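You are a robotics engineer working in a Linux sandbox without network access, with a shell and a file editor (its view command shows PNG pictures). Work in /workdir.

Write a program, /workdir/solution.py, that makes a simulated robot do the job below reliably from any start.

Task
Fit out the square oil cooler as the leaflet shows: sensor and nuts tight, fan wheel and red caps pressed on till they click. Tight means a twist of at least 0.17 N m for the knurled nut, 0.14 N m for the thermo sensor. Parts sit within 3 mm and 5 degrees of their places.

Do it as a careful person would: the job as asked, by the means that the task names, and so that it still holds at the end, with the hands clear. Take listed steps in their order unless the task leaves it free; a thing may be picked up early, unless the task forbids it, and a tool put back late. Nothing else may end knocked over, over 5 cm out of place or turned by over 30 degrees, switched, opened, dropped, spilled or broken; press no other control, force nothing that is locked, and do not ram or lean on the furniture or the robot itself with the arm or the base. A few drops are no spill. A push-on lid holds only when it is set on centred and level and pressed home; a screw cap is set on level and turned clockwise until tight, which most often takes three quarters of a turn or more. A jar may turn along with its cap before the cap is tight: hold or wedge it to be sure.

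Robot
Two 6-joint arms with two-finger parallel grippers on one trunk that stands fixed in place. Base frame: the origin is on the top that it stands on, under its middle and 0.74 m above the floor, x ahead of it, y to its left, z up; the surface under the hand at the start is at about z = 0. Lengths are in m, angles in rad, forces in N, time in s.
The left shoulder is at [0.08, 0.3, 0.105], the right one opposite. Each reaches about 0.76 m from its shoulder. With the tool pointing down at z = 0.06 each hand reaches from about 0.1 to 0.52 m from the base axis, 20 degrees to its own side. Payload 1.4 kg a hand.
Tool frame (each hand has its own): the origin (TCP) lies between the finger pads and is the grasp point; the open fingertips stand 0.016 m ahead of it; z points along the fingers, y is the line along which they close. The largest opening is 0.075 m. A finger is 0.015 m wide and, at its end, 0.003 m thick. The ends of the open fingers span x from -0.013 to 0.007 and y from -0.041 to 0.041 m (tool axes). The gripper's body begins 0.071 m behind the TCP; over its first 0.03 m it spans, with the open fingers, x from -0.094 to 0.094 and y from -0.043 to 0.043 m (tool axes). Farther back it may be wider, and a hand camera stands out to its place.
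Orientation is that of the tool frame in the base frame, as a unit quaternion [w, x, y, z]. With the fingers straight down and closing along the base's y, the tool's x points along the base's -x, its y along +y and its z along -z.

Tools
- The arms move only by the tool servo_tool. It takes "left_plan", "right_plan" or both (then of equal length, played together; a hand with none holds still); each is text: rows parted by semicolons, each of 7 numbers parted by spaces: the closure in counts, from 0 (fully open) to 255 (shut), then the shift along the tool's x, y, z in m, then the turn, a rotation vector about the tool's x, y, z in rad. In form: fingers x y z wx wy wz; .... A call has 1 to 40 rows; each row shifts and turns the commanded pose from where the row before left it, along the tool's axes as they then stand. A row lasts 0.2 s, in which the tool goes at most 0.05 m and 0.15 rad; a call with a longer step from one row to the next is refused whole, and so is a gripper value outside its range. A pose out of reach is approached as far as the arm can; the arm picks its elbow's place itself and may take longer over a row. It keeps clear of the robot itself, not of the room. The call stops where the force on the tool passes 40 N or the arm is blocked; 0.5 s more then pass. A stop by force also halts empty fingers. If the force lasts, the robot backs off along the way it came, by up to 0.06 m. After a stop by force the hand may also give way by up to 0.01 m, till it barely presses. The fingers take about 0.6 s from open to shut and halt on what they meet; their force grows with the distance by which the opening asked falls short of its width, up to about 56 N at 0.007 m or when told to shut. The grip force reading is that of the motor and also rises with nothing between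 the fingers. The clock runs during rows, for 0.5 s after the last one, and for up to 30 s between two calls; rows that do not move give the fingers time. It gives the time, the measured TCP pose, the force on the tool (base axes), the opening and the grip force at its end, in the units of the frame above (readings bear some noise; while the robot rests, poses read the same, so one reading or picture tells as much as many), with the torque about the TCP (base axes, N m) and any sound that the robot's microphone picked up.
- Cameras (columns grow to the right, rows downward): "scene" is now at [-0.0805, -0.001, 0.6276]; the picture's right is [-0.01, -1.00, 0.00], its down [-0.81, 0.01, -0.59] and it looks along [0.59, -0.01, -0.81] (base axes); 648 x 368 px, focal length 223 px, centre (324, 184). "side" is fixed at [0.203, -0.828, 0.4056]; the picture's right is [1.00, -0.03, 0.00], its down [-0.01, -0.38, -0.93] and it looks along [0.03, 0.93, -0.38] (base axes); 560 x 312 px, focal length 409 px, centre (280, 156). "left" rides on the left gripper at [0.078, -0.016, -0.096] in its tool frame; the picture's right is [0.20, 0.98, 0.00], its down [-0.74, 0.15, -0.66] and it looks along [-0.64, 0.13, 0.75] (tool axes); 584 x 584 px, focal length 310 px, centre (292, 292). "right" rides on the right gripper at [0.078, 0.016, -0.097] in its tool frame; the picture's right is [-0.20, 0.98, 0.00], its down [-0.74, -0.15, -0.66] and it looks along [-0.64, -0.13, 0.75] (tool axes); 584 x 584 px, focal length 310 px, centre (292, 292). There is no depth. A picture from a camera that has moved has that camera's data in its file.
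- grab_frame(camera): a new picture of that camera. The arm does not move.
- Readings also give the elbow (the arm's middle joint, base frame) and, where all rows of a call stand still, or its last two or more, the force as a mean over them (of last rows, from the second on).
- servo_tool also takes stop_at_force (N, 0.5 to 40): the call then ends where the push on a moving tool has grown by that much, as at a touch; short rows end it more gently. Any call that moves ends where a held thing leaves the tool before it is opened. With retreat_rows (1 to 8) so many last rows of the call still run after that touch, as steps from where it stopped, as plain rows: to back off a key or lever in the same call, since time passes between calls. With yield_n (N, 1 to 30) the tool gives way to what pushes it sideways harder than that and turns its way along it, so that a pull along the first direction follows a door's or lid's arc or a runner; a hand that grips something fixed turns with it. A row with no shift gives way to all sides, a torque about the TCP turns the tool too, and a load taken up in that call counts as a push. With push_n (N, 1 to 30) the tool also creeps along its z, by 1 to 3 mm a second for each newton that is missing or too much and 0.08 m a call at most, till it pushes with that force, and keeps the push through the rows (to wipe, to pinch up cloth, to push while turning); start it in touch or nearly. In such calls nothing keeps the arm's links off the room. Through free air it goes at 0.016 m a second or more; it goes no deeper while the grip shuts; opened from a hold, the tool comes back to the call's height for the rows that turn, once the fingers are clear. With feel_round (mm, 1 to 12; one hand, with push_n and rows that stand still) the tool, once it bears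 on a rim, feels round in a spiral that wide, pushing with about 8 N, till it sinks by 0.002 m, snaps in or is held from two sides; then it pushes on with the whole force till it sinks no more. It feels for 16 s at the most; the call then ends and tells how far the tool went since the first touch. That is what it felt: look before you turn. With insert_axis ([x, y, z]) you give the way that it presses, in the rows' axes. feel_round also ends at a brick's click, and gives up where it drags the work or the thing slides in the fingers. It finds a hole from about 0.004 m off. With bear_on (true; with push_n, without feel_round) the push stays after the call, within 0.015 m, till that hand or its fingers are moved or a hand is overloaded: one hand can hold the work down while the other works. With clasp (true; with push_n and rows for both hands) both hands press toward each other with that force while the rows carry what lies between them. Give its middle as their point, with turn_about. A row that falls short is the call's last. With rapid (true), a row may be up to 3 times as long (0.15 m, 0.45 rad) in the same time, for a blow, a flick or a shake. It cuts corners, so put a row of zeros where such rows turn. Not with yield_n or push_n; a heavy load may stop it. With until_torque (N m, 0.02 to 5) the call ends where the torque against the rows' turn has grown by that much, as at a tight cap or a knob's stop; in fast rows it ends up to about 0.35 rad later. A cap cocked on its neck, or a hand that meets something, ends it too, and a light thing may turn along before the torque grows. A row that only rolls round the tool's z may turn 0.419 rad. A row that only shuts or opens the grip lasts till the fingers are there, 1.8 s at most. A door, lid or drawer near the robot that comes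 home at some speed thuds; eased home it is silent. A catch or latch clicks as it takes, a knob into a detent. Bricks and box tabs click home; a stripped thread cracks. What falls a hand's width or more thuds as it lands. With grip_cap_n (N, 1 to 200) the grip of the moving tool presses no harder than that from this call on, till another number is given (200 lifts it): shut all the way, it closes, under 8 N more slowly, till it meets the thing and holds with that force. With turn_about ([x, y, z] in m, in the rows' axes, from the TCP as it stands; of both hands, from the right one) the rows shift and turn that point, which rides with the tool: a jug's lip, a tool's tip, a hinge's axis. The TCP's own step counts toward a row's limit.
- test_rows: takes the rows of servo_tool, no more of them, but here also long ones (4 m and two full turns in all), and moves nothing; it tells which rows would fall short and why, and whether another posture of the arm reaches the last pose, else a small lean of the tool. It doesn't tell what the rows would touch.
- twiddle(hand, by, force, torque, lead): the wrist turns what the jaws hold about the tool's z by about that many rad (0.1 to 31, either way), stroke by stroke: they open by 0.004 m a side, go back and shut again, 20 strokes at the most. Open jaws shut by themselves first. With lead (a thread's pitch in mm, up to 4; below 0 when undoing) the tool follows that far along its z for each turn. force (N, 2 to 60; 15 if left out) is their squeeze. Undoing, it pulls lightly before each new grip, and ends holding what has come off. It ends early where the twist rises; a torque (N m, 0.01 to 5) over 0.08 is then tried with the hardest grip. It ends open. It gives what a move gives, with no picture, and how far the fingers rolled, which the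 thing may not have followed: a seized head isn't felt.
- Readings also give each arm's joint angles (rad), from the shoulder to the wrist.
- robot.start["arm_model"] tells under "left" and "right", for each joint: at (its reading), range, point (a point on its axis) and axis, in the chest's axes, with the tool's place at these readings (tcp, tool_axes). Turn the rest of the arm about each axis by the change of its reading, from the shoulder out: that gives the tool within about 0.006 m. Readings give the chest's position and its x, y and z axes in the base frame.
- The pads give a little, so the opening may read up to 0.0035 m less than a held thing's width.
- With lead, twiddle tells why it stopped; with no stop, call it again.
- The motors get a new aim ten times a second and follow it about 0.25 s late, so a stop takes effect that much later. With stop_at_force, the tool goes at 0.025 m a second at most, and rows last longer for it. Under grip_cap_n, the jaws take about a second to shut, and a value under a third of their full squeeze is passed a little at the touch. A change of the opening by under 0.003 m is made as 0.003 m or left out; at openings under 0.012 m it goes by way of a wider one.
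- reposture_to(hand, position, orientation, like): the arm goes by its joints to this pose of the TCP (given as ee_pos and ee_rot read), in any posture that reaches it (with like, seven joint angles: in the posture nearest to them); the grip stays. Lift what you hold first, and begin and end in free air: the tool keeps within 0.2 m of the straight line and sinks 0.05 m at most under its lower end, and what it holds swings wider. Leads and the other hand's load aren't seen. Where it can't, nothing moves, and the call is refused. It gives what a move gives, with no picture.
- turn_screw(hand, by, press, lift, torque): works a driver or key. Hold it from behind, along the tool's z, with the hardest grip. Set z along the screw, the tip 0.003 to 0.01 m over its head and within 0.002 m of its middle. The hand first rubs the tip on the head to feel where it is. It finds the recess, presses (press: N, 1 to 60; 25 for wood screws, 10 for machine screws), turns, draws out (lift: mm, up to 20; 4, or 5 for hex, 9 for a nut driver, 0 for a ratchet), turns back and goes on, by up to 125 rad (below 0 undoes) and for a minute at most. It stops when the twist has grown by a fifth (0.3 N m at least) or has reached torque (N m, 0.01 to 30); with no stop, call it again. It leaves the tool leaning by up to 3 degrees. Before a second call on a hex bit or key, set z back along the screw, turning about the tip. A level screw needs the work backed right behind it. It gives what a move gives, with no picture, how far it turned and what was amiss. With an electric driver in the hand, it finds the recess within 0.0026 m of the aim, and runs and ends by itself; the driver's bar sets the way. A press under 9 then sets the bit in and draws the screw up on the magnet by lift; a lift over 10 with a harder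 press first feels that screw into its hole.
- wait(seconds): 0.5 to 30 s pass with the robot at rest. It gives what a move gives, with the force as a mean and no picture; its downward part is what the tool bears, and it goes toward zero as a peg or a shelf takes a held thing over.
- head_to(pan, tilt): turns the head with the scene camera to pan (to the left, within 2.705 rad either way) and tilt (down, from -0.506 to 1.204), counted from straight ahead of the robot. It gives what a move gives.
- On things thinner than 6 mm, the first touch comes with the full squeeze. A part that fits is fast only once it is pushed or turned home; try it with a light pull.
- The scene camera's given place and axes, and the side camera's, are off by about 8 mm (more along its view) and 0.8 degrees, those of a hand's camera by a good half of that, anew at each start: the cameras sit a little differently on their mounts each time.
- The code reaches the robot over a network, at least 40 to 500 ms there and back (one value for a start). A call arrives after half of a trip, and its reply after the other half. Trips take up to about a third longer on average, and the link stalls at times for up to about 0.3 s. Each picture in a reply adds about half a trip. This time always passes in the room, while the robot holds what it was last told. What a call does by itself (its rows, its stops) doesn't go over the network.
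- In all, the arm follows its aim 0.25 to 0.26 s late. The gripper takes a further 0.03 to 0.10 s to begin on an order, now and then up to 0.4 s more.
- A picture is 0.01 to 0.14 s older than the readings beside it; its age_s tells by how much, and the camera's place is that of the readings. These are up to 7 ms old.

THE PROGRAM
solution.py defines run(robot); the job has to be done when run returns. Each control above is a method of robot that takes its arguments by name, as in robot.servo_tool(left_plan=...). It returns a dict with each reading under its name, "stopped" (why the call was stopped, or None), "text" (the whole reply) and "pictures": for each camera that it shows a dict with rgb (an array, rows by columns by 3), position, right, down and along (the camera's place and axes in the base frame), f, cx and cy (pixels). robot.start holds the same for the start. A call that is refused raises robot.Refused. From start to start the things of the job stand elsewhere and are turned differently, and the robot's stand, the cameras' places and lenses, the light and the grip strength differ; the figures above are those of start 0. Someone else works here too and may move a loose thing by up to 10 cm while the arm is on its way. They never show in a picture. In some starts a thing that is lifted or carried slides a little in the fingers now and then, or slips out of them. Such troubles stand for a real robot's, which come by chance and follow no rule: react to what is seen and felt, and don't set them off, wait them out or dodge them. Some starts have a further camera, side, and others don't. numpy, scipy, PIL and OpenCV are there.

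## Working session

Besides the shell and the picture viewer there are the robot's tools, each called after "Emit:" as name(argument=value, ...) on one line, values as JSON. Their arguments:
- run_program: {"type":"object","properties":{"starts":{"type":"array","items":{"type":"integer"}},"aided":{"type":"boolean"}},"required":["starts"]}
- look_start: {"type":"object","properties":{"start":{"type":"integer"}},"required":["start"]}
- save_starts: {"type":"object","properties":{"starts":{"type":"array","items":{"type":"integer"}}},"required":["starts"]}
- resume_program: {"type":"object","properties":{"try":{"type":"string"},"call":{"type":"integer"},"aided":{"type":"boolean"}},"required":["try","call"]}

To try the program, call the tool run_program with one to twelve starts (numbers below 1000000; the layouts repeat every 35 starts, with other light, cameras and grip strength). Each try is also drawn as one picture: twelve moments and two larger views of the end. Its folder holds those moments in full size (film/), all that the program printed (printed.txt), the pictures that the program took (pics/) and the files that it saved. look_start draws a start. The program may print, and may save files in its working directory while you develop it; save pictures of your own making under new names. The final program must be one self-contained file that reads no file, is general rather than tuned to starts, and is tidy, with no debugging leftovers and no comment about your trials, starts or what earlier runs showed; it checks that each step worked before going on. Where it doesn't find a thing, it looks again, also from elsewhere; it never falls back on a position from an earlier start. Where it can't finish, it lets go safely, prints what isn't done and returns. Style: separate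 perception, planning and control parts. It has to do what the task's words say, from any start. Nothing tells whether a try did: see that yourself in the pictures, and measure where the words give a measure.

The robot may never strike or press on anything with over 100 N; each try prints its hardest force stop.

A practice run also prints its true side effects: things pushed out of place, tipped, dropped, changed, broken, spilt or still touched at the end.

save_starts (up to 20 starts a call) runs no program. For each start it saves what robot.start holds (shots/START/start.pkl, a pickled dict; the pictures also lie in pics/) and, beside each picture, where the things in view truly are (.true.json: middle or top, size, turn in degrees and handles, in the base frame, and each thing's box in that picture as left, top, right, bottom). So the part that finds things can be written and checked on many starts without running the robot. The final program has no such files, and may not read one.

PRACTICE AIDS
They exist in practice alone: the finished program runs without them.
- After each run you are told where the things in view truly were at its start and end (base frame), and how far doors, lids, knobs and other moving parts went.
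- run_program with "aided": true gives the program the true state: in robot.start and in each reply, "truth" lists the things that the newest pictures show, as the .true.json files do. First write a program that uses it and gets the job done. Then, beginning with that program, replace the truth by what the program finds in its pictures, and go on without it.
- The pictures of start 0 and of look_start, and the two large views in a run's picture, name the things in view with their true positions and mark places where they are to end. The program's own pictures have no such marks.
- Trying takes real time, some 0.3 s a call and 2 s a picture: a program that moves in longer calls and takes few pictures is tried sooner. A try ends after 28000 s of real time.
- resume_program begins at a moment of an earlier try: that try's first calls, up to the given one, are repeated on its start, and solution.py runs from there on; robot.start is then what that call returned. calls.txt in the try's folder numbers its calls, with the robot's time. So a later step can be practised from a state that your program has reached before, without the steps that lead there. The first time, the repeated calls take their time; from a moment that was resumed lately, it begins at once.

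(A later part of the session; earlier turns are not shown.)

```bash
cd /workdir && wc -l src/*.py *.py
```

```text
   127 src/a_geometry.py
    53 src/a_kinematics.py
   134 src/b_solids.py
   165 src/c_models.py
    21 src/c_robot.py
   203 src/d_tracker.py
   157 src/e_belief.py
    84 src/f_scene.py
    86 src/h_space.py
    70 src/i_grasps.py
    91 src/j_control.py
  1191 all.py
    44 ba0.py
    46 dev.py
    64 dev2.py
    44 dims1.py
    10 dims2.py
    18 dims3.py
    24 dims4.py
    55 dims5.py
    58 exp.py
    24 fing0.py
    21 fing1.py
    20 grip0.py
    25 kfit.py
    24 kfit2.py
    28 kfit3.py
    42 kfit4.py
    51 kin.py
    18 lay.py
    44 lib.py
    19 mont.py
     9 p1.py
    15 plot.py
    21 plotlay.py
     9 room0.py
    33 room1.py
    24 solution.py
    30 t1.py
  3202 total
```

```bash
cd /workdir && cat src/a_geometry.py src/a_kinematics.py src/b_solids.py
```

```text
"""Fits out the square oil cooler: sensor, caps, spacers, shroud, motor, wheel, guard, nuts.

Perception fits outlines of the known parts to the pictures and learns from them how far the
arms and cameras are from their readings. Planning picks grasps and ways that the joints allow.
Control moves the arms, and the job checks every step before it goes on.
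"""
import itertools
from dataclasses import dataclass, field, replace

import cv2
import numpy as np
from scipy.linalg import block_diag
from scipy.sparse.csgraph import dijkstra
from scipy.spatial import ConvexHull
from scipy.spatial.transform import Rotation

MM = 1e-3
DEG = np.pi / 180
UP = np.array([0.0, 0.0, 1.0])


# ======================================================================================
# Geometry: poses are 4 x 4 matrices, a twist is a shift followed by a rotation vector
# ======================================================================================

def mm(*values):
    return np.array(values, float) * MM


def norm(v):
    return np.linalg.norm(v, axis=-1)


def unit(v):
    return v / np.maximum(norm(v), 1e-12)[..., None]


def wrap(angle, period=2 * np.pi):
    return (angle + period / 2) % period - period / 2


def skew(v):
    return np.array([[0, -v[2], v[1]], [v[2], 0, -v[0]], [-v[1], v[0], 0]], float)


def rotation(vector):
    angle = float(np.sqrt(np.dot(vector, vector)))
    if angle < 1e-12:
        return np.eye(3)
    k = skew(vector) / angle
    return np.eye(3) + np.sin(angle) * k + (1 - np.cos(angle)) * k @ k


def rotation_vector(matrix):
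    return Rotation.from_matrix(matrix[:3, :3]).as_rotvec()


def turn_between(a, b):
    """The shortest rotation vector that takes the direction a to b."""
    axis = np.cross(a, b)
    return unit(axis) * np.arctan2(norm(axis), np.dot(a, b))


def pose(position=(0, 0, 0), matrix=None):
    out = np.eye(4)
    out[:3, 3] = position
    if matrix is not None:
        out[:3, :3] = matrix
    return out


def upright(x=0.0, y=0.0, z=0.0, yaw=0.0):
    return pose((x, y, z), rotation(UP * yaw))


def turned(axis, angles):
    """Poses turned about the x, y or z axis (0, 1, 2), one for each angle."""
    a, b = (axis + 1) % 3, (axis + 2) % 3
    out = np.tile(np.eye(4), np.shape(angles) + (1, 1))
    out[..., a, a] = out[..., b, b] = np.cos(angles)
    out[..., b, a], out[..., a, b] = np.sin(angles), -np.sin(angles)
    return out


def inverse(frame):
    back = frame[:3, :3].T
    return pose(-back @ frame[:3, 3], back)


def apply(frame, points):
    return np.asarray(points) @ frame[:3, :3].T + frame[:3, 3]


def from_twist(twist):
    return pose(twist[:3], rotation(twist[3:]))


def to_twist(frame):
    return np.r_[frame[:3, 3], rotation_vector(frame)]


def adjoint(frame):
    """Takes a small twist given in a frame to the frame's parent."""
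    r = frame[:3, :3]
    return np.block([[r, skew(frame[:3, 3]) @ r], [np.zeros((3, 3)), r]])


def shifted(frame, shift):
    return pose(shift) @ frame


def raised(frame, height):
    return shifted(frame, UP * height)


def yaw_of(frame):
    return np.arctan2(frame[1, 0] - frame[0, 1], frame[0, 0] + frame[1, 1])


def tilt_of(frame):
    return np.arccos(np.clip(frame[2, 2], -1, 1))


def spread(*sigmas):
    return np.diag(np.square(sigmas))


# ======================================================================================
# Kinematics: angles are swing, shoulder, elbow, wrist pitch, wrist yaw and roll, all zero
# with the upper arm upright and the hand stretched ahead. Arrays of postures are allowed.
# ======================================================================================

BASES = {"left": mm(60, 300, 105), "right": mm(60, -300, 105)}
LINKS = mm((20, 0, 0), (0, 0, 264), (245, 0, 60), (74, 0, 0), (0, 0, 0), (166.3, 0, -44))
AXES = (2, 1, 1, 1, 2, 0)
LOWEST = np.array([-2.5, -1.536, -1.536, -1.536, -1.536, -2.059])
HIGHEST = np.array([2.5, 2.059, 1.483, 1.536, 1.536, 2.059])
FINGERS_AHEAD = turned(1, np.pi / 2)
FINGERS_DOWN = turned(1, np.pi)


def link_frames(side, angles):
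    """The frames of the six links, each at its joint, and that of the tool."""
    frames, frame = [], pose(BASES[side])
    for index, (axis, link) in enumerate(zip(AXES, LINKS)):
        frames.append(frame @ turned(axis, angles[..., index]))
        frame = frames[-1] @ pose(link)
    return frames + [frame @ FINGERS_AHEAD]


def tool_pose(side, angles):
    return link_frames(side, angles)[-1]


def joint_twists(side, angles):
    return np.array([adjoint(frame)[:, 3 + axis] for frame, axis in zip(link_frames(side, angles), AXES)]).T


def joint_angles(side, tool):
    """The posture for a pose of the tool; not a number where the arm is too short."""
    out, upper, fore, wrist = LINKS[:4, 0] + 1j * LINKS[:4, 2]
    hand = tool @ inverse(pose(LINKS[5]) @ FINGERS_AHEAD)
    place = hand[..., :3, 3] - BASES[side]
    swing = np.arctan2(place[..., 1], place[..., 0])
    hand = turned(2, -swing) @ hand
    dip = wrap(np.arctan2(-hand[..., 2, 0], hand[..., 0, 0]) - np.pi / 2) + np.pi / 2
    span = norm(place[..., :2]) + 1j * place[..., 2] - out - wrist * np.exp(-1j * dip)
    with np.errstate(invalid="ignore"):
        bend = np.arccos((abs(upper) ** 2 + abs(span) ** 2 - abs(fore) ** 2) / (2 * abs(upper * span)))
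        shoulder = np.pi / 2 - np.angle(span) - bend
        slant = -np.angle((span - upper * np.exp(-1j * shoulder)) / fore)
    return np.stack([swing, shoulder, slant - shoulder, dip - slant, np.arcsin(hand[..., 1, 0].clip(-1, 1)),
                     np.arctan2(-hand[..., 1, 2], hand[..., 1, 1])], -1)


def joint_room(angles):
    """How far the posture is from the nearest end stop."""
    return np.nan_to_num(np.minimum(angles - LOWEST, HIGHEST - angles).min(-1), nan=-1.0)


# ======================================================================================
# Perception: solids, their outlines, and what they hide
# ======================================================================================
# An outline is a list of strokes (points, tangents, shade). The inside of a stroke lies to
# its left; shade is +1 where the inside is the brighter side, -1 the darker, 0 either.

def straight_stroke(a, b, shade, gap):
    count = max(2, int(norm(b - a) / gap + 0.37))
    along = (np.arange(count) + 0.5) / count
    return a + along[:, None] * (b - a), np.tile(unit(b - a), (count, 1)), shade


def round_stroke(centre, radius, shade, gap):
    count = max(20, int(2 * np.pi * radius / gap))
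    angle = np.arange(count) * 2 * np.pi / count
    c, s = np.cos(angle), np.sin(angle)
    return centre + radius * np.c_[c, s, 0 * c], np.c_[-s, c, 0 * c], shade


@dataclass
class Line:
    a: np.ndarray
    b: np.ndarray
    shade: int = 0
    gap: float = 4 * MM

    def strokes(self, eye):
        return [straight_stroke(self.a, self.b, self.shade, self.gap)]

    def hides(self, points, eye):
        return False


@dataclass
class Rod:
    a: np.ndarray
    b: np.ndarray
    radius: float
    shade: int = 0
    gap: float = 4 * MM

    def strokes(self, eye):
        axis = unit(self.b - self.a)
        out = eye - self.a - axis * np.dot(eye - self.a, axis)
        lean = min(1.0, self.radius / max(norm(out), 1e-9))
        front = unit(out) * self.radius * lean
        side = np.cross(axis, unit(out)) * self.radius * np.sqrt(1 - lean ** 2)
        if lean == 1.0:
            return []
        return [straight_stroke(self.a + front + side, self.b + front + side, self.shade, self.gap),
                straight_stroke(self.b + front - side, self.a + front - side, self.shade, self.gap)]

    def hides(self, points, eye):
        return False


@dataclass
class Tube:
    """An upright cylinder. Its edges: t top, s sides, f foot, h bore's top, i bore's foot."""
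    x: float
    y: float
    radius: float
    low: float
    high: float
    bore: float = 0.0
    edges: dict = field(default_factory=dict)
    gap: float = 2 * MM

    def strokes(self, eye):
        foot, top = np.array([self.x, self.y, self.low]), np.array([self.x, self.y, self.high])
        rings = {"t": (top, self.radius), "f": (foot, self.radius),
                 "h": (top, self.bore), "i": (foot, self.bore)}
        out = []
        for name, shade in self.edges.items():
            if name == "s":
                out += Rod(foot, top, self.radius, shade, self.gap).strokes(eye)
            else:
                out.append(round_stroke(*rings[name], shade, self.gap))
        return out

    def hides(self, points, eye):
        slack = 0.1 * MM
        ray = eye - points
        rise = np.where(np.abs(ray[:, 2]) < 1e-9, 1e-9, ray[:, 2])
        ends = (np.array([[self.low + slack], [self.high - slack]]) - points[:, 2]) / rise
        first, last = np.maximum(ends.min(0), 0), np.minimum(ends.max(0), 1)
        start, way = points[:, :2] - (self.x, self.y), ray[:, :2]
        nearest = np.clip(-(start * way).sum(1) / ((way * way).sum(1) + 1e-12), first, last)
        near, enter, leave = (norm(start + way * t[:, None]) for t in (nearest, first, last))
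        return ((first < last) & (near < self.radius - slack)
                & (np.maximum(enter, leave) > self.bore + slack))


class Block:
    """A convex body that only hides things."""

    def __init__(self, corners):
        self.corners = np.asarray(corners, float)
        self.faces = np.unique(ConvexHull(self.corners).equations.round(7), axis=0)

    def strokes(self, eye):
        return []

    def hides(self, points, eye):
        height = points @ self.faces[:, :3].T + self.faces[:, 3] + 0.1 * MM
        slope = (eye - points) @ self.faces[:, :3].T
        slope[np.abs(slope) < 1e-12] = 1e-12
        crossing = -height / slope
        first = np.where(slope < 0, crossing, 0).max(1).clip(0)
        return first < np.where(slope > 0, crossing, 1).min(1).clip(max=1)


@dataclass
class Balls:
    centres: np.ndarray
    radii: np.ndarray

    def hides(self, points, eye):
        ahead = unit(points - eye) @ (self.centres - eye).T
        reached = np.clip(ahead, 0, norm(points - eye)[:, None])
        return (norm(self.centres - eye) ** 2 - reached * (2 * ahead - reached) < self.radii ** 2).any(1)


def hidden(bodies, points, eye):
    """Which points the bodies, pairs of (solids, pose), hide from the eye."""
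    out = np.zeros(len(points), bool)
    for solids, frame in bodies:
        back = inverse(frame)
        local, local_eye = apply(back, points), apply(back, eye)
        for solid in solids:
            out |= solid.hides(local, local_eye)
    return out
```

```bash
cd /workdir && cat src/c_models.py src/c_robot.py src/d_tracker.py
```

```text
# ======================================================================================
# Perception: models of the things (sizes in mm, origins in the middle of their feet)
# ======================================================================================

def tube(radius, low, high, bore=0.0, at=(0, 0), gap=2.0, **edges):
    return Tube(*mm(*at, radius, low, high, bore), edges, gap * MM)


def chain(points, shade=0, gap=4.0, closed=False):
    points = mm(*points, *points[:closed])
    return [Line(a, b, shade, gap * MM) for a, b in zip(points, points[1:])]


def box_corners(x, y, z):
    return mm(*itertools.product(x, y, z))


CORNERS = [(72, 72), (-72, 72), (-72, -72), (72, -72)]
PORTS = [(114, -40), (-114, -40)]
SENSOR_BOSS = (114, 40)


def cooler_solids():
    out = [Rod(mm(-84, y, 43.7), mm(84, y, 43.7), 1.5 * MM, 1, 7 * MM) for y in np.linspace(-60, 60, 10)]
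    out += [tube(2.85, 45, 136, at=corner, gap=3, s=0) for corner in CORNERS]
    for port in PORTS:
        out += [tube(8.75, 51.7, 64, 6.15, port, t=0, h=-1, s=0), tube(15, 46, 51.7, 0, port, t=0, f=0)]
    out.append(tube(12.7, 46, 55.4, 7.25, SENSOR_BOSS, t=0, h=-1, f=0))
    for side in (1, -1):
        out += chain([(side * 136.7, -80, 44.8), (side * 136.7, 80, 44.8)])
        out += chain([(86, side * 84.4, 44.9), (-86, side * 84.4, 44.9)])
        out += chain([(side * 87.8, -side * 60, 45.5), (side * 87.8, side * 60, 45.5)], -1, 2)
        for end in (1, -1):
            out += chain([(end * 94, side * 83.6, 44.8), (end * 132, side * 83.6, 44.8)])
    label = [(-129.2, 9.8, 46), (-98.9, 9.8, 46), (-98.9, 60.1, 46), (-129.2, 60.1, 46)]
    return out + chain(label, 0, 3, True) + [Block(box_corners((-136, 136), (-83, 83), (0, 41)))]



def shroud_solids():
    out = [tube(69.9, 0, 60, 66.9, gap=4, t=0, h=0, f=-1, i=1, s=-1),
           tube(27.85, 0, 14, 25.3, t=0, h=0, f=-1), tube(25.3, 0, 5)]
    for corner in CORNERS:
        spoke = upright(yaw=np.arctan2(corner[1], corner[0]))
        out += [tube(8.74, 0.6, 59.7, 3.61, corner, t=0, h=-1, s=-1, f=-1),
                Block(apply(spoke, box_corners((69, 93), (-2, 2), (0, 60)))),
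                Rod(*apply(spoke, mm((30, 0, 3.2), (64, 0, 3.2))), 4.3 * MM, -1, 3 * MM)]
    return out


def guard_solids():
    out = [tube(18.6, 0, 17, t=0, s=-1, f=-1)]
    out += [tube(ring + 0.55, 3.15, 3.15, ring - 0.85, gap=5, t=0, h=0) for ring in (29, 39, 49, 59, 69)]
    for corner in CORNERS:
        spoke = upright(yaw=np.arctan2(corner[1], corner[0]))
        out += [tube(7.4, 0.3, 4.1, 3.8, corner, t=0, h=0, f=0),
                Rod(*apply(spoke, mm((20, 0, 2.85), (94, 0, 2.85))), 1.0 * MM)]
    return out


def wheel_solids():
    out = [tube(20.9, 12.3, 23.6, t=0, s=0, f=0), tube(20.9, 0, 12.3)]
    blade = np.array([(17.1, -9.6, 3.3), (58.6, -19.5, 3.3), (63.3, -0.6, 8.7), (59, 18.6, 14.1), (18.9, 1.9, 14.1)])
    for turn in turned(2, np.arange(7) * 2 * np.pi / 7):
        corners = apply(turn, blade)
        out += chain(corners) + [Block(mm(*corners, *(corners - UP)))]
    return out


def motor_solids():
    return [tube(24, 0.8, 25.8, t=0, s=0, f=0), tube(24, 14.9, 21.4, t=1, f=-1), tube(3.95, 26, 39.3, s=0, t=0)]


def sensor_solids():
    foot, top = ([apply(turn, (0, 13.5, z)) for turn in turned(2, np.arange(6) * np.pi / 3)] for z in (8, 20.1))
    out = chain(foot, 0, 2, True) + chain(top, 0, 2, True) + [Block(mm(*foot, *top))]
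    out += [line for edge in zip(foot, top) for line in chain(edge, 0, 2)]
    return out + [tube(8.85, 20.1, 27.6, t=0, s=-1, f=-1), tube(6.8, 0.6, 8, s=0, f=0)]


def finger_outline(width):
    edge = np.array([(5.4, 24.2, -50), (5.6, 16.5, -32), (5.6, 8.5, -13), (5.5, 6.1, 0), (4.9, 3.8, 16),
                     (4.9, 0.8, 16), (-6.3, 0.8, 15), (-18.1, 0.8, 2), (-30.6, 1.6, -12), (-52.4, 3.05, -36)])
    edge[:, 1] += width / 2 / MM
    return chain(edge, -1, 2.5) + chain(edge[::-1] * (1, -1, 1), -1, 2.5)


def gripper_blocks(width):
    """What the gripper hides from its own camera."""
    sections = ((17, -7, 5), (-13, -33, 10), (-62, -82, 32))
    rings = [box_corners((back, 7), (0, thick), (z,)) + (0, width / 2, 0) for z, back, thick in sections]
    fingers = [Block(np.vstack(pair) * (1, side, 1)) for pair in zip(rings, rings[1:]) for side in (1, -1)]
    return fingers + [Block(box_corners((-90, 0), (-50, 50), (-120, -62)))]


@dataclass
class Bulk:
    """The room that a thing takes up: an upright box whose upright edges are rounded."""
    middle: np.ndarray
    half: np.ndarray
    rounding: float


def post(radius, high, at=(0, 0)):
    return Bulk(mm(*at, high / 2), mm(0, 0, high / 2), radius * MM)


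def crate(x, y, z):
    ends = mm(x, y, z)
    return Bulk(ends.mean(1), np.ptp(ends, axis=1) / 2, 0.0)


def wreath(count, radius, z, size):
    """Balls (x, y, z, radius) in a ring."""
    angles = (np.arange(count) + 0.5) * 2 * np.pi / count
    return [(radius * np.cos(angle), radius * np.sin(angle), z, size) for angle in angles]


@dataclass(eq=False)
class Kind:
    name: str
    count: int
    radius: float
    height: float
    folds: int              # how often it looks the same in one turn; 0 where it is round
    solids: list
    bulks: list = None      # it as an obstacle
    balls: list = None      # it as a load

    def __post_init__(self):
        size = min(self.radius, self.height / 2)
        self.bulks = self.bulks or [post(self.radius, self.height)]
        self.balls = mm(*(self.balls or wreath(4, self.radius - size, size, size)))
        self.radius, self.height = mm(self.radius, self.height)


COOLER = Kind("oil cooler", 1, 150, 138, 1, cooler_solids(),
              [crate((-138, 138), (-86, 86), (0, 46)), post(12.7, 55.4, SENSOR_BOSS)]
              + [post(3, 138, corner) for corner in CORNERS] + [post(9, 64, port) for port in PORTS])
SHROUD = Kind("fan shroud", 1, 110, 60, 4, shroud_solids(),
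              [post(9, 60, corner) for corner in CORNERS] + [post(28, 14)]
              + [post(4, 60, at[:2]) for at in wreath(32, 68.5, 0, 0) + wreath(4, 82, 0, 0)],
              wreath(12, 55, 15, 15) + wreath(4, 102, 9, 9) + wreath(4, 102, 51, 9) + wreath(4, 20, 15, 15))
GUARD = Kind("fan guard", 1, 109, 17, 4, guard_solids(),
             [post(18.6, 17), post(70, 4)] + [post(8, 4, corner) for corner in CORNERS],
             wreath(20, 62, 5, 5) + wreath(12, 38, 5, 5) + wreath(4, 102, 7, 7) + wreath(4, 82, 5, 5))
WHEEL = Kind("fan wheel", 1, 62.5, 24, 7, wheel_solids(), [post(21, 24), post(63, 14)],
             wreath(16, 55, 7, 7) + wreath(8, 30, 7, 7))
MOTOR = Kind("fan motor", 1, 24, 40, 0, motor_solids(), [post(24, 26), post(4, 40)])
SENSOR = Kind("thermo sensor", 1, 13.3, 35, 6, sensor_solids())
CAP = Kind("port cap", 2, 13, 16, 0, [tube(12.9, 0.3, 15.5, t=0, s=0, f=0)])
SPACER = Kind("rubber spacer", 4, 10, 12, 0, [tube(9.95, 0.5, 11.5, 3.45, t=0, h=0, s=-1, f=-1)])
NUT = Kind("knurled nut", 4, 12, 16, 0, [tube(12.1, 5.6, 15.7, 3.05, t=0, h=-1, s=0, f=0), tube(7, 0, 5.6)])
PARTS = [COOLER, SHROUD, GUARD, WHEEL, MOTOR, SENSOR, CAP, NUT, SPACER]

# The bench's origin lies on its left edge; a leaflet's in the middle of its lower edge.
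BENCH = Kind("bench", 1, 1, 1, 1, [],
             [crate((90, 740), (40, 600), (0, 600)), crate((735, 800), (-2000, 600), (0, 900)),
              crate((228, 354), (-1025, -912), (0, 28)), post(16, 34, (420, -960)),
              crate((150, 500), (-1400, -1035), (0, 130))])
LEAFLET = Kind("leaflet", 2, 260, 265, 1, [],
               [crate((0.55 * z - 16, 150), (-212, 212), (0, z)) for z in np.linspace(26.5, 265, 10)])
FIXTURES = [BENCH, LEAFLET]


def robot_balls(side, angles, width, load=()):
    """Centres and radii of balls that cover an arm and its load; the first four cover the upper arm."""
    finger = mm((-1, 2, 12.5, 3.5), (-2, 2.5, 5, 5), (-10, 2, 4, 4), (-1, 3.5, -5, 5.5), (-12, 3, -7, 6),
                (-22, 2, -8, 4), (-1, 6, -18, 7), (-16, 5, -21, 8), (-32, 4, -23, 7), (-3, 9, -32, 9),
                (-24, 8, -38, 11), (-45, 6, -38, 8), (-7, 13, -48, 13), (-35, 12, -54, 13), (-62, 8, -51, 10),
                (-76, 7, -56, 8), (-89, 6, -58, 7))
    finger[:, 1] += width / 2
    stalk = -17 if side == "left" else 17
    body = mm(*[(x, y, -83, 12) for x in (-10, -33, -57, -80) for y in (-31, -10, 10, 31)],
              *[(x, stalk * (x + 15) / 100, -110, 8) for x in (0, 20, 40, 60)],
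              (85, stalk, -104, 16), (-44, 0, -118, 33), (-44, 0, -150, 33), (-44, 0, -180, 34))
    shapes = {1: mm(*[(0, 0, z, 46) for z in (80, 140, 200, 264)]),
              2: mm((5, 0, 55, 58), *[(x, 0, 60, 42) for x in (65, 110, 155, 200, 245)]),
              3: mm((35, 0, 15, 40), (74, 0, 65, 36)),
              6: np.vstack([finger, finger * (1, -1, 1, 1), body, np.reshape(load, (-1, 4))])}
    frames = link_frames(side, angles)
    centres = [balls[:, :3] @ np.swapaxes(frames[link][..., :3, :3], -1, -2) + frames[link][..., None, :3, 3]
               for link, balls in shapes.items()]
    return np.concatenate(centres, -2), np.concatenate([balls[:, 3] for balls in shapes.values()])


# ======================================================================================
# Perception: fitting an outline to the edges of a picture
# ======================================================================================

class Picture:
    def __init__(self, data):
        self.rgb = np.ascontiguousarray(data["rgb"], np.uint8)
        self.size = np.array(self.rgb.shape[1::-1])
        self.focal = float(data["f"])
        self.centre = np.array([data["cx"], data["cy"]]) - 0.5
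        axes = np.array([data["right"], data["down"], data["along"]]).T
        self.read_pose = pose(data["position"], Rotation.from_matrix(axes).as_matrix())
        self.smooth = cv2.GaussianBlur(self.rgb.astype(np.float32), (0, 0), 0.7)

    def project(self, points):
        return self.focal * points[..., :2] / np.maximum(points[..., 2:], 1e-3) + self.centre

    def rays(self, pixels):
        flat = (np.asarray(pixels) - self.centre) / self.focal
        return np.concatenate([flat, np.ones(flat.shape[:-1] + (1,))], -1)

    def contains(self, pixels, margin=3):
        return ((pixels >= margin) & (pixels <= self.size - 1 - margin)).all(-1)

    def sample(self, pixels):
        return cv2.remap(self.smooth, pixels.astype(np.float32), None, cv2.INTER_LINEAR,
                         borderMode=cv2.BORDER_REPLICATE)


def contrast(inner, outer):
    """Of steps in colour: the rise in grey, the size, and how much they count (0 to 1)."""
    third = np.full(3, 1 / 3, np.float32)
    step = inner - outer
    rise = step @ third
    power = np.maximum(2 * (step * step) @ third - rise * rise, 0)
    floor = 3.0 + 0.03 * ((inner + outer) @ third)
    return rise, np.sqrt(power), power / (power + floor * floor)


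class Outline:
    """The visible outline of solids at a pose in the camera's frame."""

    def __init__(self, picture, solids, frame, covers=()):
        self.picture = picture
        eye = inverse(frame)[:3, 3]
        strokes = [stroke for solid in solids for stroke in solid.strokes(eye)]
        local = np.vstack([s[0] for s in strokes])
        points = apply(frame, local)
        pixels = picture.project(points)
        facing = ~hidden([(solids, np.eye(4))], local, eye)
        self.shown = facing & (points[:, 2] > 0.02) & picture.contains(pixels)
        self.shown[self.shown] = ~hidden(covers, points[self.shown], np.zeros(3))
        self.share = self.shown.sum() / max(facing.sum(), 1)
        counts = [len(s[0]) for s in strokes]
        self.shade = np.repeat([s[2] for s in strokes], counts)[self.shown]
        self.stroke = np.repeat(np.arange(len(strokes)), counts)[self.shown]
        self.local, points, self.pixels = local[self.shown], points[self.shown], pixels[self.shown]
        lens = np.zeros((len(points), 2, 3))
        lens[:, 0, 0] = lens[:, 1, 1] = 1
        lens[:, :, 2] = -points[:, :2] / points[:, 2:]
        lens = lens @ frame[:3, :3] * (picture.focal / points[:, 2])[:, None, None]
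        tangents = np.vstack([s[1] for s in strokes])[self.shown]
        self.along = unit(np.einsum("nij,nj->ni", lens, tangents))
        self.inward = np.c_[self.along[:, 1], -self.along[:, 0]]
        self.flow = np.concatenate([lens, np.cross(self.local[:, None], lens)], 2)
        self.slope = np.einsum("ni,nij->nj", self.inward, self.flow)

    def __len__(self):
        return len(self.pixels)

    def edges(self, reach):
        """Offsets (pixels, inward) and weights of the edges that cross each normal."""
        offsets = np.arange(-reach - 2, reach + 3)
        across = self.pixels[:, None] + offsets[:, None] * self.inward[:, None]
        profile = np.mean([self.picture.sample(across + t * self.along[:, None])
                           for t in (-1.3, 0, 1.3)], 0)
        rise, size, weight = contrast(profile[:, 2:], profile[:, :-2])
        size = np.where(self.shade[:, None] * rise < 0, 0, size)
        before, middle, after = size[:, :-2], size[:, 1:-1], size[:, 2:]
        peak = (middle > before) & (middle >= after)
        fine = 0.5 * (after - before) / np.maximum(2 * middle - before - after, 1e-6)
        strongest = cv2.dilate(size.astype(np.float32), np.ones((1, 7), np.uint8))[:, 1:-1]
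        weight = peak * weight[:, 1:-1] * np.minimum(1, 2 * middle / (strongest + 1e-6)) ** 2
        return offsets[2:-2] + fine.clip(-0.5, 0.5), weight


@dataclass
class Fit:
    frame: np.ndarray
    support: float = 0.0      # the share of the visible outline that lies on edges
    share: float = 0.0        # the share of the outline that is in view
    surprise: float = 0.0     # the distance from the guess, in standard deviations
    information: np.ndarray = field(default_factory=lambda: np.zeros((6, 6)))
    pull: np.ndarray = field(default_factory=lambda: np.zeros(6))


def settle_outline(picture, solids, guess, covariance, covers, twist, widths):
    """Draws the outline onto the nearest edges, heeding ever nearer ones."""
    stiffness = np.linalg.inv(covariance)
    for width in widths:
        outline = Outline(picture, solids, guess @ from_twist(twist), covers)
        if len(outline) < 8:
            return Fit(guess)
        offsets, weights = outline.edges(int(2.5 * width + 2))
        origin = twist
        for _ in range(3):
            miss = offsets - (outline.slope @ (twist - origin))[:, None]
            belief = weights * np.exp(-0.5 * (miss / width) ** 2)
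            total = belief.sum(1)
            wanted = (belief * offsets).sum(1) / (total + 1e-9) + outline.slope @ origin
            trust = total / (total + 0.25)
            crowd = np.bincount(outline.stroke, trust)[outline.stroke]
            weighted = outline.slope.T * trust / (0.3 * width ** 2 * (1 + crowd / 8))
            information, pull = weighted @ outline.slope, weighted @ wanted
            twist = np.linalg.solve(information + stiffness, pull)
    return Fit(guess @ from_twist(twist), float(belief.max(1).mean()), outline.share,
               float(np.sqrt(twist @ stiffness @ twist)), information, pull)


class EdgeChart:
    """Says for many poses at once how well an outline would lie on the edges of a picture."""
    WAYS = 8

    def __init__(self, outline, guess, reach):
        picture = self.picture = outline.picture
        self.guess = guess
        self.corner = np.maximum(outline.pixels.min(0) - reach, 0).astype(int)
        far = (outline.pixels.max(0) + reach).astype(int)
        patch = picture.smooth[self.corner[1]:far[1], self.corner[0]:far[0]]
        pick = np.unique(np.linspace(0, len(outline) - 1, 170).astype(int))
        self.points = outline.local[pick].T.astype(np.float32)
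        angle = np.arctan2(outline.inward[pick, 1], outline.inward[pick, 0])
        turns, way = np.divmod(np.round(angle * self.WAYS / np.pi).astype(int), self.WAYS)
        shade = outline.shade[pick] * np.where(turns % 2, -1, 1)
        layers, self.layer = np.unique(np.c_[way, shade], axis=0, return_inverse=True)
        dx, dy = (cv2.Sobel(patch, -1, i, 1 - i, scale=0.125) for i in (1, 0))
        steepest = contrast(dx, -dx)[1] ** 2 + contrast(dy, -dy)[1] ** 2 + 1e-6
        self.layers = []
        for way, group in itertools.groupby(layers, lambda layer: layer[0]):
            angle = way * np.pi / self.WAYS
            half = dx * np.float32(np.cos(angle)) + dy * np.float32(np.sin(angle))
            rise, size, weight = contrast(patch + half, patch - half)
            weight = 255 * weight * np.minimum(size * size / steepest, 1) ** 4
            self.layers += [np.where(shade * rise < 0, 0, weight).astype(np.uint8) for _, shade in group]

    def scores(self, twists, slack):
        box = np.ones((2 * int(slack / 2) + 1,) * 2, np.uint8)
        chart = np.array([cv2.GaussianBlur(cv2.dilate(layer, box), (0, 0), 0.6 * slack)
                          for layer in self.layers])
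        chart = np.pad(chart, ((0, 0), (1, 1), (1, 1)), constant_values=50)
        scores = []
        for batch in np.array_split(twists, len(twists) // 1000 + 1):
            turns = (self.guess[:3, :3] @ Rotation.from_rotvec(batch[:, 3:]).as_matrix()).astype(np.float32)
            points = (turns.reshape(-1, 3) @ self.points).reshape(len(batch), 3, -1)
            points += apply(self.guess, batch[:, :3]).astype(np.float32)[..., None]
            zoom = self.picture.focal / np.maximum(points[:, 2], 1e-3)
            column, row = ((points[:, i] * zoom + float(self.picture.centre[i] - self.corner[i] + 1.5))
                           .clip(0, chart.shape[2 - i] - 1).astype(np.int32) for i in (0, 1))
            cell = (self.layer.astype(np.int32) * chart.shape[1] + row) * chart.shape[2] + column
            scores.append(chart.ravel()[cell].mean(1))
        return np.concatenate(scores)


def likely_twists(outline, guess, covariance):
    """A few twists off the guess that lay the outline near edges, by a narrowing random search."""
    root = np.linalg.cholesky(covariance)
    _, doubts, ways = np.linalg.svd(outline.flow.reshape(-1, 6) @ root / np.sqrt(len(outline)),
                                    full_matrices=False)
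    if doubts[0] < 1.2:
        return []
    basis = ways @ root.T
    chart = EdgeChart(outline, guess, 4 * doubts[0] + 6)
    chance = np.random.default_rng(0)
    count = int(np.clip(25 * np.prod(1 + doubts / 2.5), 300, 60000))
    matters = doubts > 0.5
    crowd = chance.normal(0, 1.3, (count, 6)) * matters
    for slack, keep, stir in ((4, 300, 1.5), (3, 150, 1.1), (2, 80, 0.8), (2, 40, 0.5), (1, 40, 0)):
        merit = chart.scores(crowd @ basis, slack) - 0.3 * (crowd ** 2).sum(1)
        crowd = crowd[np.argsort(-merit)[:min(keep, count // 12)]]
        if stir:
            young = np.repeat(crowd, 20, 0)
            young += chance.normal(0, 1, young.shape) * np.minimum(stir / (doubts + 1e-9), 0.5) * matters
            crowd = np.vstack([crowd, young])
    distinct = []
    for member in crowd:
        if all(norm((member - other) * doubts) > 3 for other in distinct):
            distinct.append(member)
    return [member @ basis for member in distinct[:3]]


def fit_outline(picture, solids, guess, covariance, covers=()):
    """The pose near the guess (camera frame; covariance of a twist in the guess's frame)."""
    covariance = covariance + 1e-12 * np.eye(6)
    outline = Outline(picture, solids, guess, covers)
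    if len(outline) < 8:
        return Fit(guess)
    fits = [settle_outline(picture, solids, guess, covariance, covers, twist, (2.0, 1.4, 1.0))
            for twist in [np.zeros(6)] + likely_twists(outline, guess, covariance)]
    best = max(fits, key=lambda fit: fit.support - 0.002 * fit.surprise ** 2)
    return settle_outline(picture, solids, guess, covariance, covers,
                          to_twist(inverse(guess) @ best.frame), (1.5, 1.0, 0.8))
```

```bash
cd /workdir && cat src/e_belief.py src/f_scene.py
```

```text
# ======================================================================================
# Perception: what is believed about arms, cameras and things, and how pictures change it
# ======================================================================================

class Belief:
    """An extended Kalman filter. Each member owns a slot of it and takes its corrections."""

    def __init__(self):
        self.members, self.covariance = [], np.zeros((0, 0))

    def enrol(self, member, covariance):
        first = len(self.covariance)
        self.members.append(member)
        self.covariance = block_diag(self.covariance, covariance)
        return slice(first, len(self.covariance))

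    def forget(self, slot, covariance, kept=0.0):
        self.covariance[slot] *= kept
        self.covariance[:, slot] *= kept
        self.covariance[slot, slot] += covariance

    def redefine(self, slot, slope):
        self.covariance[slot] = slope @ self.covariance
        self.covariance[:, slot] = self.covariance @ slope.T

    def learn(self, link, observer, information, pull):
        """Takes in a measure of the twist by which the link is off, as the observer sees it."""
        back, slope = inverse(link.frame(observer)), link.slope(observer)
        cross = self.covariance @ slope.T
        gain = cross @ np.linalg.inv(np.eye(6) + information @ slope @ cross)
        change = np.zeros(len(cross))
        for _ in range(2):
            bent = to_twist(back @ link.frame(observer)) - slope @ change
            step = gain @ (pull - information @ bent) - change
            change += step
            for member in self.members:
                member.correct(step[member.slot])
        self.covariance -= gain @ information @ cross.T
        self.covariance = (self.covariance + self.covariance.T) / 2


class Base:
    def __init__(self):
        self.belief = Belief()

    def frame(self):
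        return np.eye(4)

    def jacobian(self):
        return np.zeros((6, len(self.belief.covariance)))


class Link:
    """A pose that rides on a parent and is known only roughly."""

    def __init__(self, parent, local, covariance):
        self.parent, self.local, self.belief = parent, local, parent.belief
        self.slot = self.belief.enrol(self, covariance)

    def frame(self, observer=None):
        frame = self.parent.frame() @ self.local
        return frame if observer is None else inverse(observer.frame()) @ frame

    def jacobian(self):
        out = self.parent.jacobian()
        out[:, self.slot] = adjoint(self.frame())
        return out

    def slope(self, observer):
        return adjoint(inverse(self.frame())) @ (self.jacobian() - observer.jacobian())

    def doubt(self, observer):
        slope = self.slope(observer)
        return slope @ self.belief.covariance @ slope.T

    def correct(self, change):
        self.local = self.local @ from_twist(change)

    def loosen(self, covariance):
        self.belief.forget(self.slot, covariance, kept=1.0)

    def put(self, parent, local, covariance):
        self.parent, self.local = parent, local
        self.belief.forget(self.slot, covariance)

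    def pass_to(self, parent):
        self.belief.redefine(self.slot, self.slope(parent))
        self.parent, self.local = parent, self.frame(parent)


def flat_spread(shift, turn):
    """The doubt about a thing that stands on something level."""
    return spread(shift, shift, 0.1 * MM, 0.05 * DEG, 0.05 * DEG, turn)


class Thing(Link):
    def __init__(self, kind, base):
        super().__init__(base, np.eye(4), np.zeros((6, 6)))
        self.kind, self.known = kind, False

    def put(self, parent, local, covariance):
        super().put(parent, local, covariance)
        self.known = True

    @property
    def place(self):
        return self.frame()[:3, 3]


class Hand:
    """An arm's readings, and the errors in its joint angles: a lasting and a passing part."""
    LASTING = spread(0.5, 0.5, 0.5, 1.2, 2.2, 3.2) * DEG ** 2
    PASSING = spread(4, 3, 4, 4, 4, 4) * 1e-6
    MOUNTS = {"left": from_twist(mm(78.3, -16.35, -96.8, -599.4, -488.1, 1303.7)),
              "right": from_twist(mm(78.3, 16.35, -96.8, -515.0, -632.3, 1689.8))}

    def __init__(self, side, base, reply):
        self.side, self.belief = side, base.belief
        self.slot = self.belief.enrol(self, block_diag(self.LASTING, self.PASSING))
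        self.errors = np.zeros((2, 6))
        self.camera = Link(self, self.MOUNTS[side], spread(*mm(3, 3, 5), *[0.3 * DEG] * 3))
        self.fingers = Link(self, np.eye(4), np.zeros((6, 6)))
        self.read_angles = None
        self.note(reply)

    def note(self, reply):
        def reading(name):
            return np.array(reply[f"{self.side}_{name}"], float)

        self.read_pose = pose(reading("ee_pos"), Rotation.from_quat(np.roll(reading("ee_rot"), -1)).as_matrix())
        self.width, self.squeeze = float(reading("width")), float(reading("grip_force"))
        self.force, self.torque = reading("wrist_force"), reading("ft_torque")
        before, self.read_angles = self.read_angles, joint_angles(self.side, self.read_pose)
        kept = 0.0 if before is None else np.exp(-0.01 - norm(self.read_angles - before) / 0.8)
        self.errors[1] *= kept
        self.belief.forget(slice(self.slot.start + 6, self.slot.stop), (1 - kept ** 2) * self.PASSING, kept)

    @property
    def error(self):
        return self.errors.sum(0)

    @property
    def angles(self):
        return self.read_angles + self.error

    def frame(self):
        return tool_pose(self.side, self.angles)

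    def jacobian(self):
        out = np.zeros((6, len(self.belief.covariance)))
        out[:, self.slot] = np.tile(joint_twists(self.side, self.angles), 2)
        return out

    def correct(self, change):
        self.errors += change.reshape(2, 6)


class View:
    """A picture with its camera. It holds until the camera, or what it shows, moves."""

    def __init__(self, scene, camera, picture):
        self.scene, self.camera, self.picture = scene, camera, picture

    def robot_covers(self):
        covers, back = [], inverse(self.camera.frame())
        for hand in self.scene.hands.values():
            if hand.camera is self.camera:
                covers.append((gripper_blocks(hand.width), back @ hand.frame()))
            else:
                covers.append(([Balls(*robot_balls(hand.side, hand.angles, hand.width))], back))
        return covers

    def covers(self, thing, guess):
        """The solids that may stand between the camera and a thing."""
        def cone(kind, frame):
            middle = apply(frame, UP * kind.height / 2)
            return unit(middle), np.arcsin(min(1, np.hypot(kind.radius, kind.height / 2) / norm(middle)))

        covers, (way, width) = self.robot_covers(), cone(thing.kind, guess)
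        for other in self.scene.things:
            if other.known and other is not thing:
                frame = other.frame(self.camera)
                other_way, other_width = cone(other.kind, frame)
                if way @ other_way > np.cos(width + other_width):
                    covers.append((other.kind.solids, frame))
        return covers

    def match(self, thing, leeway=0.0):
        guess = thing.frame(self.camera)
        doubt = 1.5 * thing.doubt(self.camera) + spread(*[0.7 * MM] * 3, *[0.2 * DEG] * 3) + leeway
        return fit_outline(self.picture, thing.kind.solids, guess, doubt, self.covers(thing, guess))

    def accept(self, link, observer, fit, size):
        """Learns from a fit, allowing for the faults of an outline of that size."""
        eye = inverse(fit.frame)[:3, 3]
        faults = spread(*[0.15 * MM] * 3, *[0.2 * MM / size] * 3)
        faults[:3, :3] += np.outer(eye, eye) * (0.12 * MM / size) ** 2
        damping = np.linalg.inv(np.eye(6) + fit.information @ faults)
        link.belief.learn(link, observer, damping @ fit.information, damping @ fit.pull)

    def locate(self, thing):
        """Whether the thing is about where it is believed to be. If so, the belief is refined."""
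        fit = self.match(thing)
        found = fit.support > 0.45 and fit.share > 0.1 and fit.surprise < 6
        if found:
            self.accept(thing, self.camera, fit, thing.kind.radius * np.sqrt(fit.share))
        return found


class Scene:
    def __init__(self, robot):
        self.robot, self.base = robot, Base()
        self.hands = {side: Hand(side, self.base, robot.start) for side in BASES}
        self.head = Link(self.base, np.eye(4), np.zeros((6, 6)))
        self.head_camera = Link(self.head, np.eye(4), spread(*mm(6, 6, 10), *[0.6 * DEG] * 3))
        self.things = [Thing(kind, self.base) for kind in FIXTURES + PARTS for _ in range(kind.count)]
        self.cooler, = self.all(COOLER)

    def all(self, kind):
        return [thing for thing in self.things if thing.kind is kind]

    def note(self, reply):
        for hand in self.hands.values():
            hand.note(reply)

    def look(self, name):
        picture = Picture(self.robot.grab_frame(camera=name)["pictures"][name])
        if name in self.hands:
            return View(self, self.hands[name].camera, picture)
        self.head.local = picture.read_pose
        return View(self, self.head_camera, picture)

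    def calibrate(self, hand, picture):
        """Learns how a hand's camera sits from how it sees the open fingers."""
        fingers = hand.fingers
        fit = fit_outline(picture, finger_outline(hand.width), fingers.frame(hand.camera), fingers.doubt(hand.camera))
        if fit.support > 0.7:
            View(self, hand.camera, picture).accept(fingers, hand.camera, fit, 40 * MM)
        return fit.support > 0.7
```

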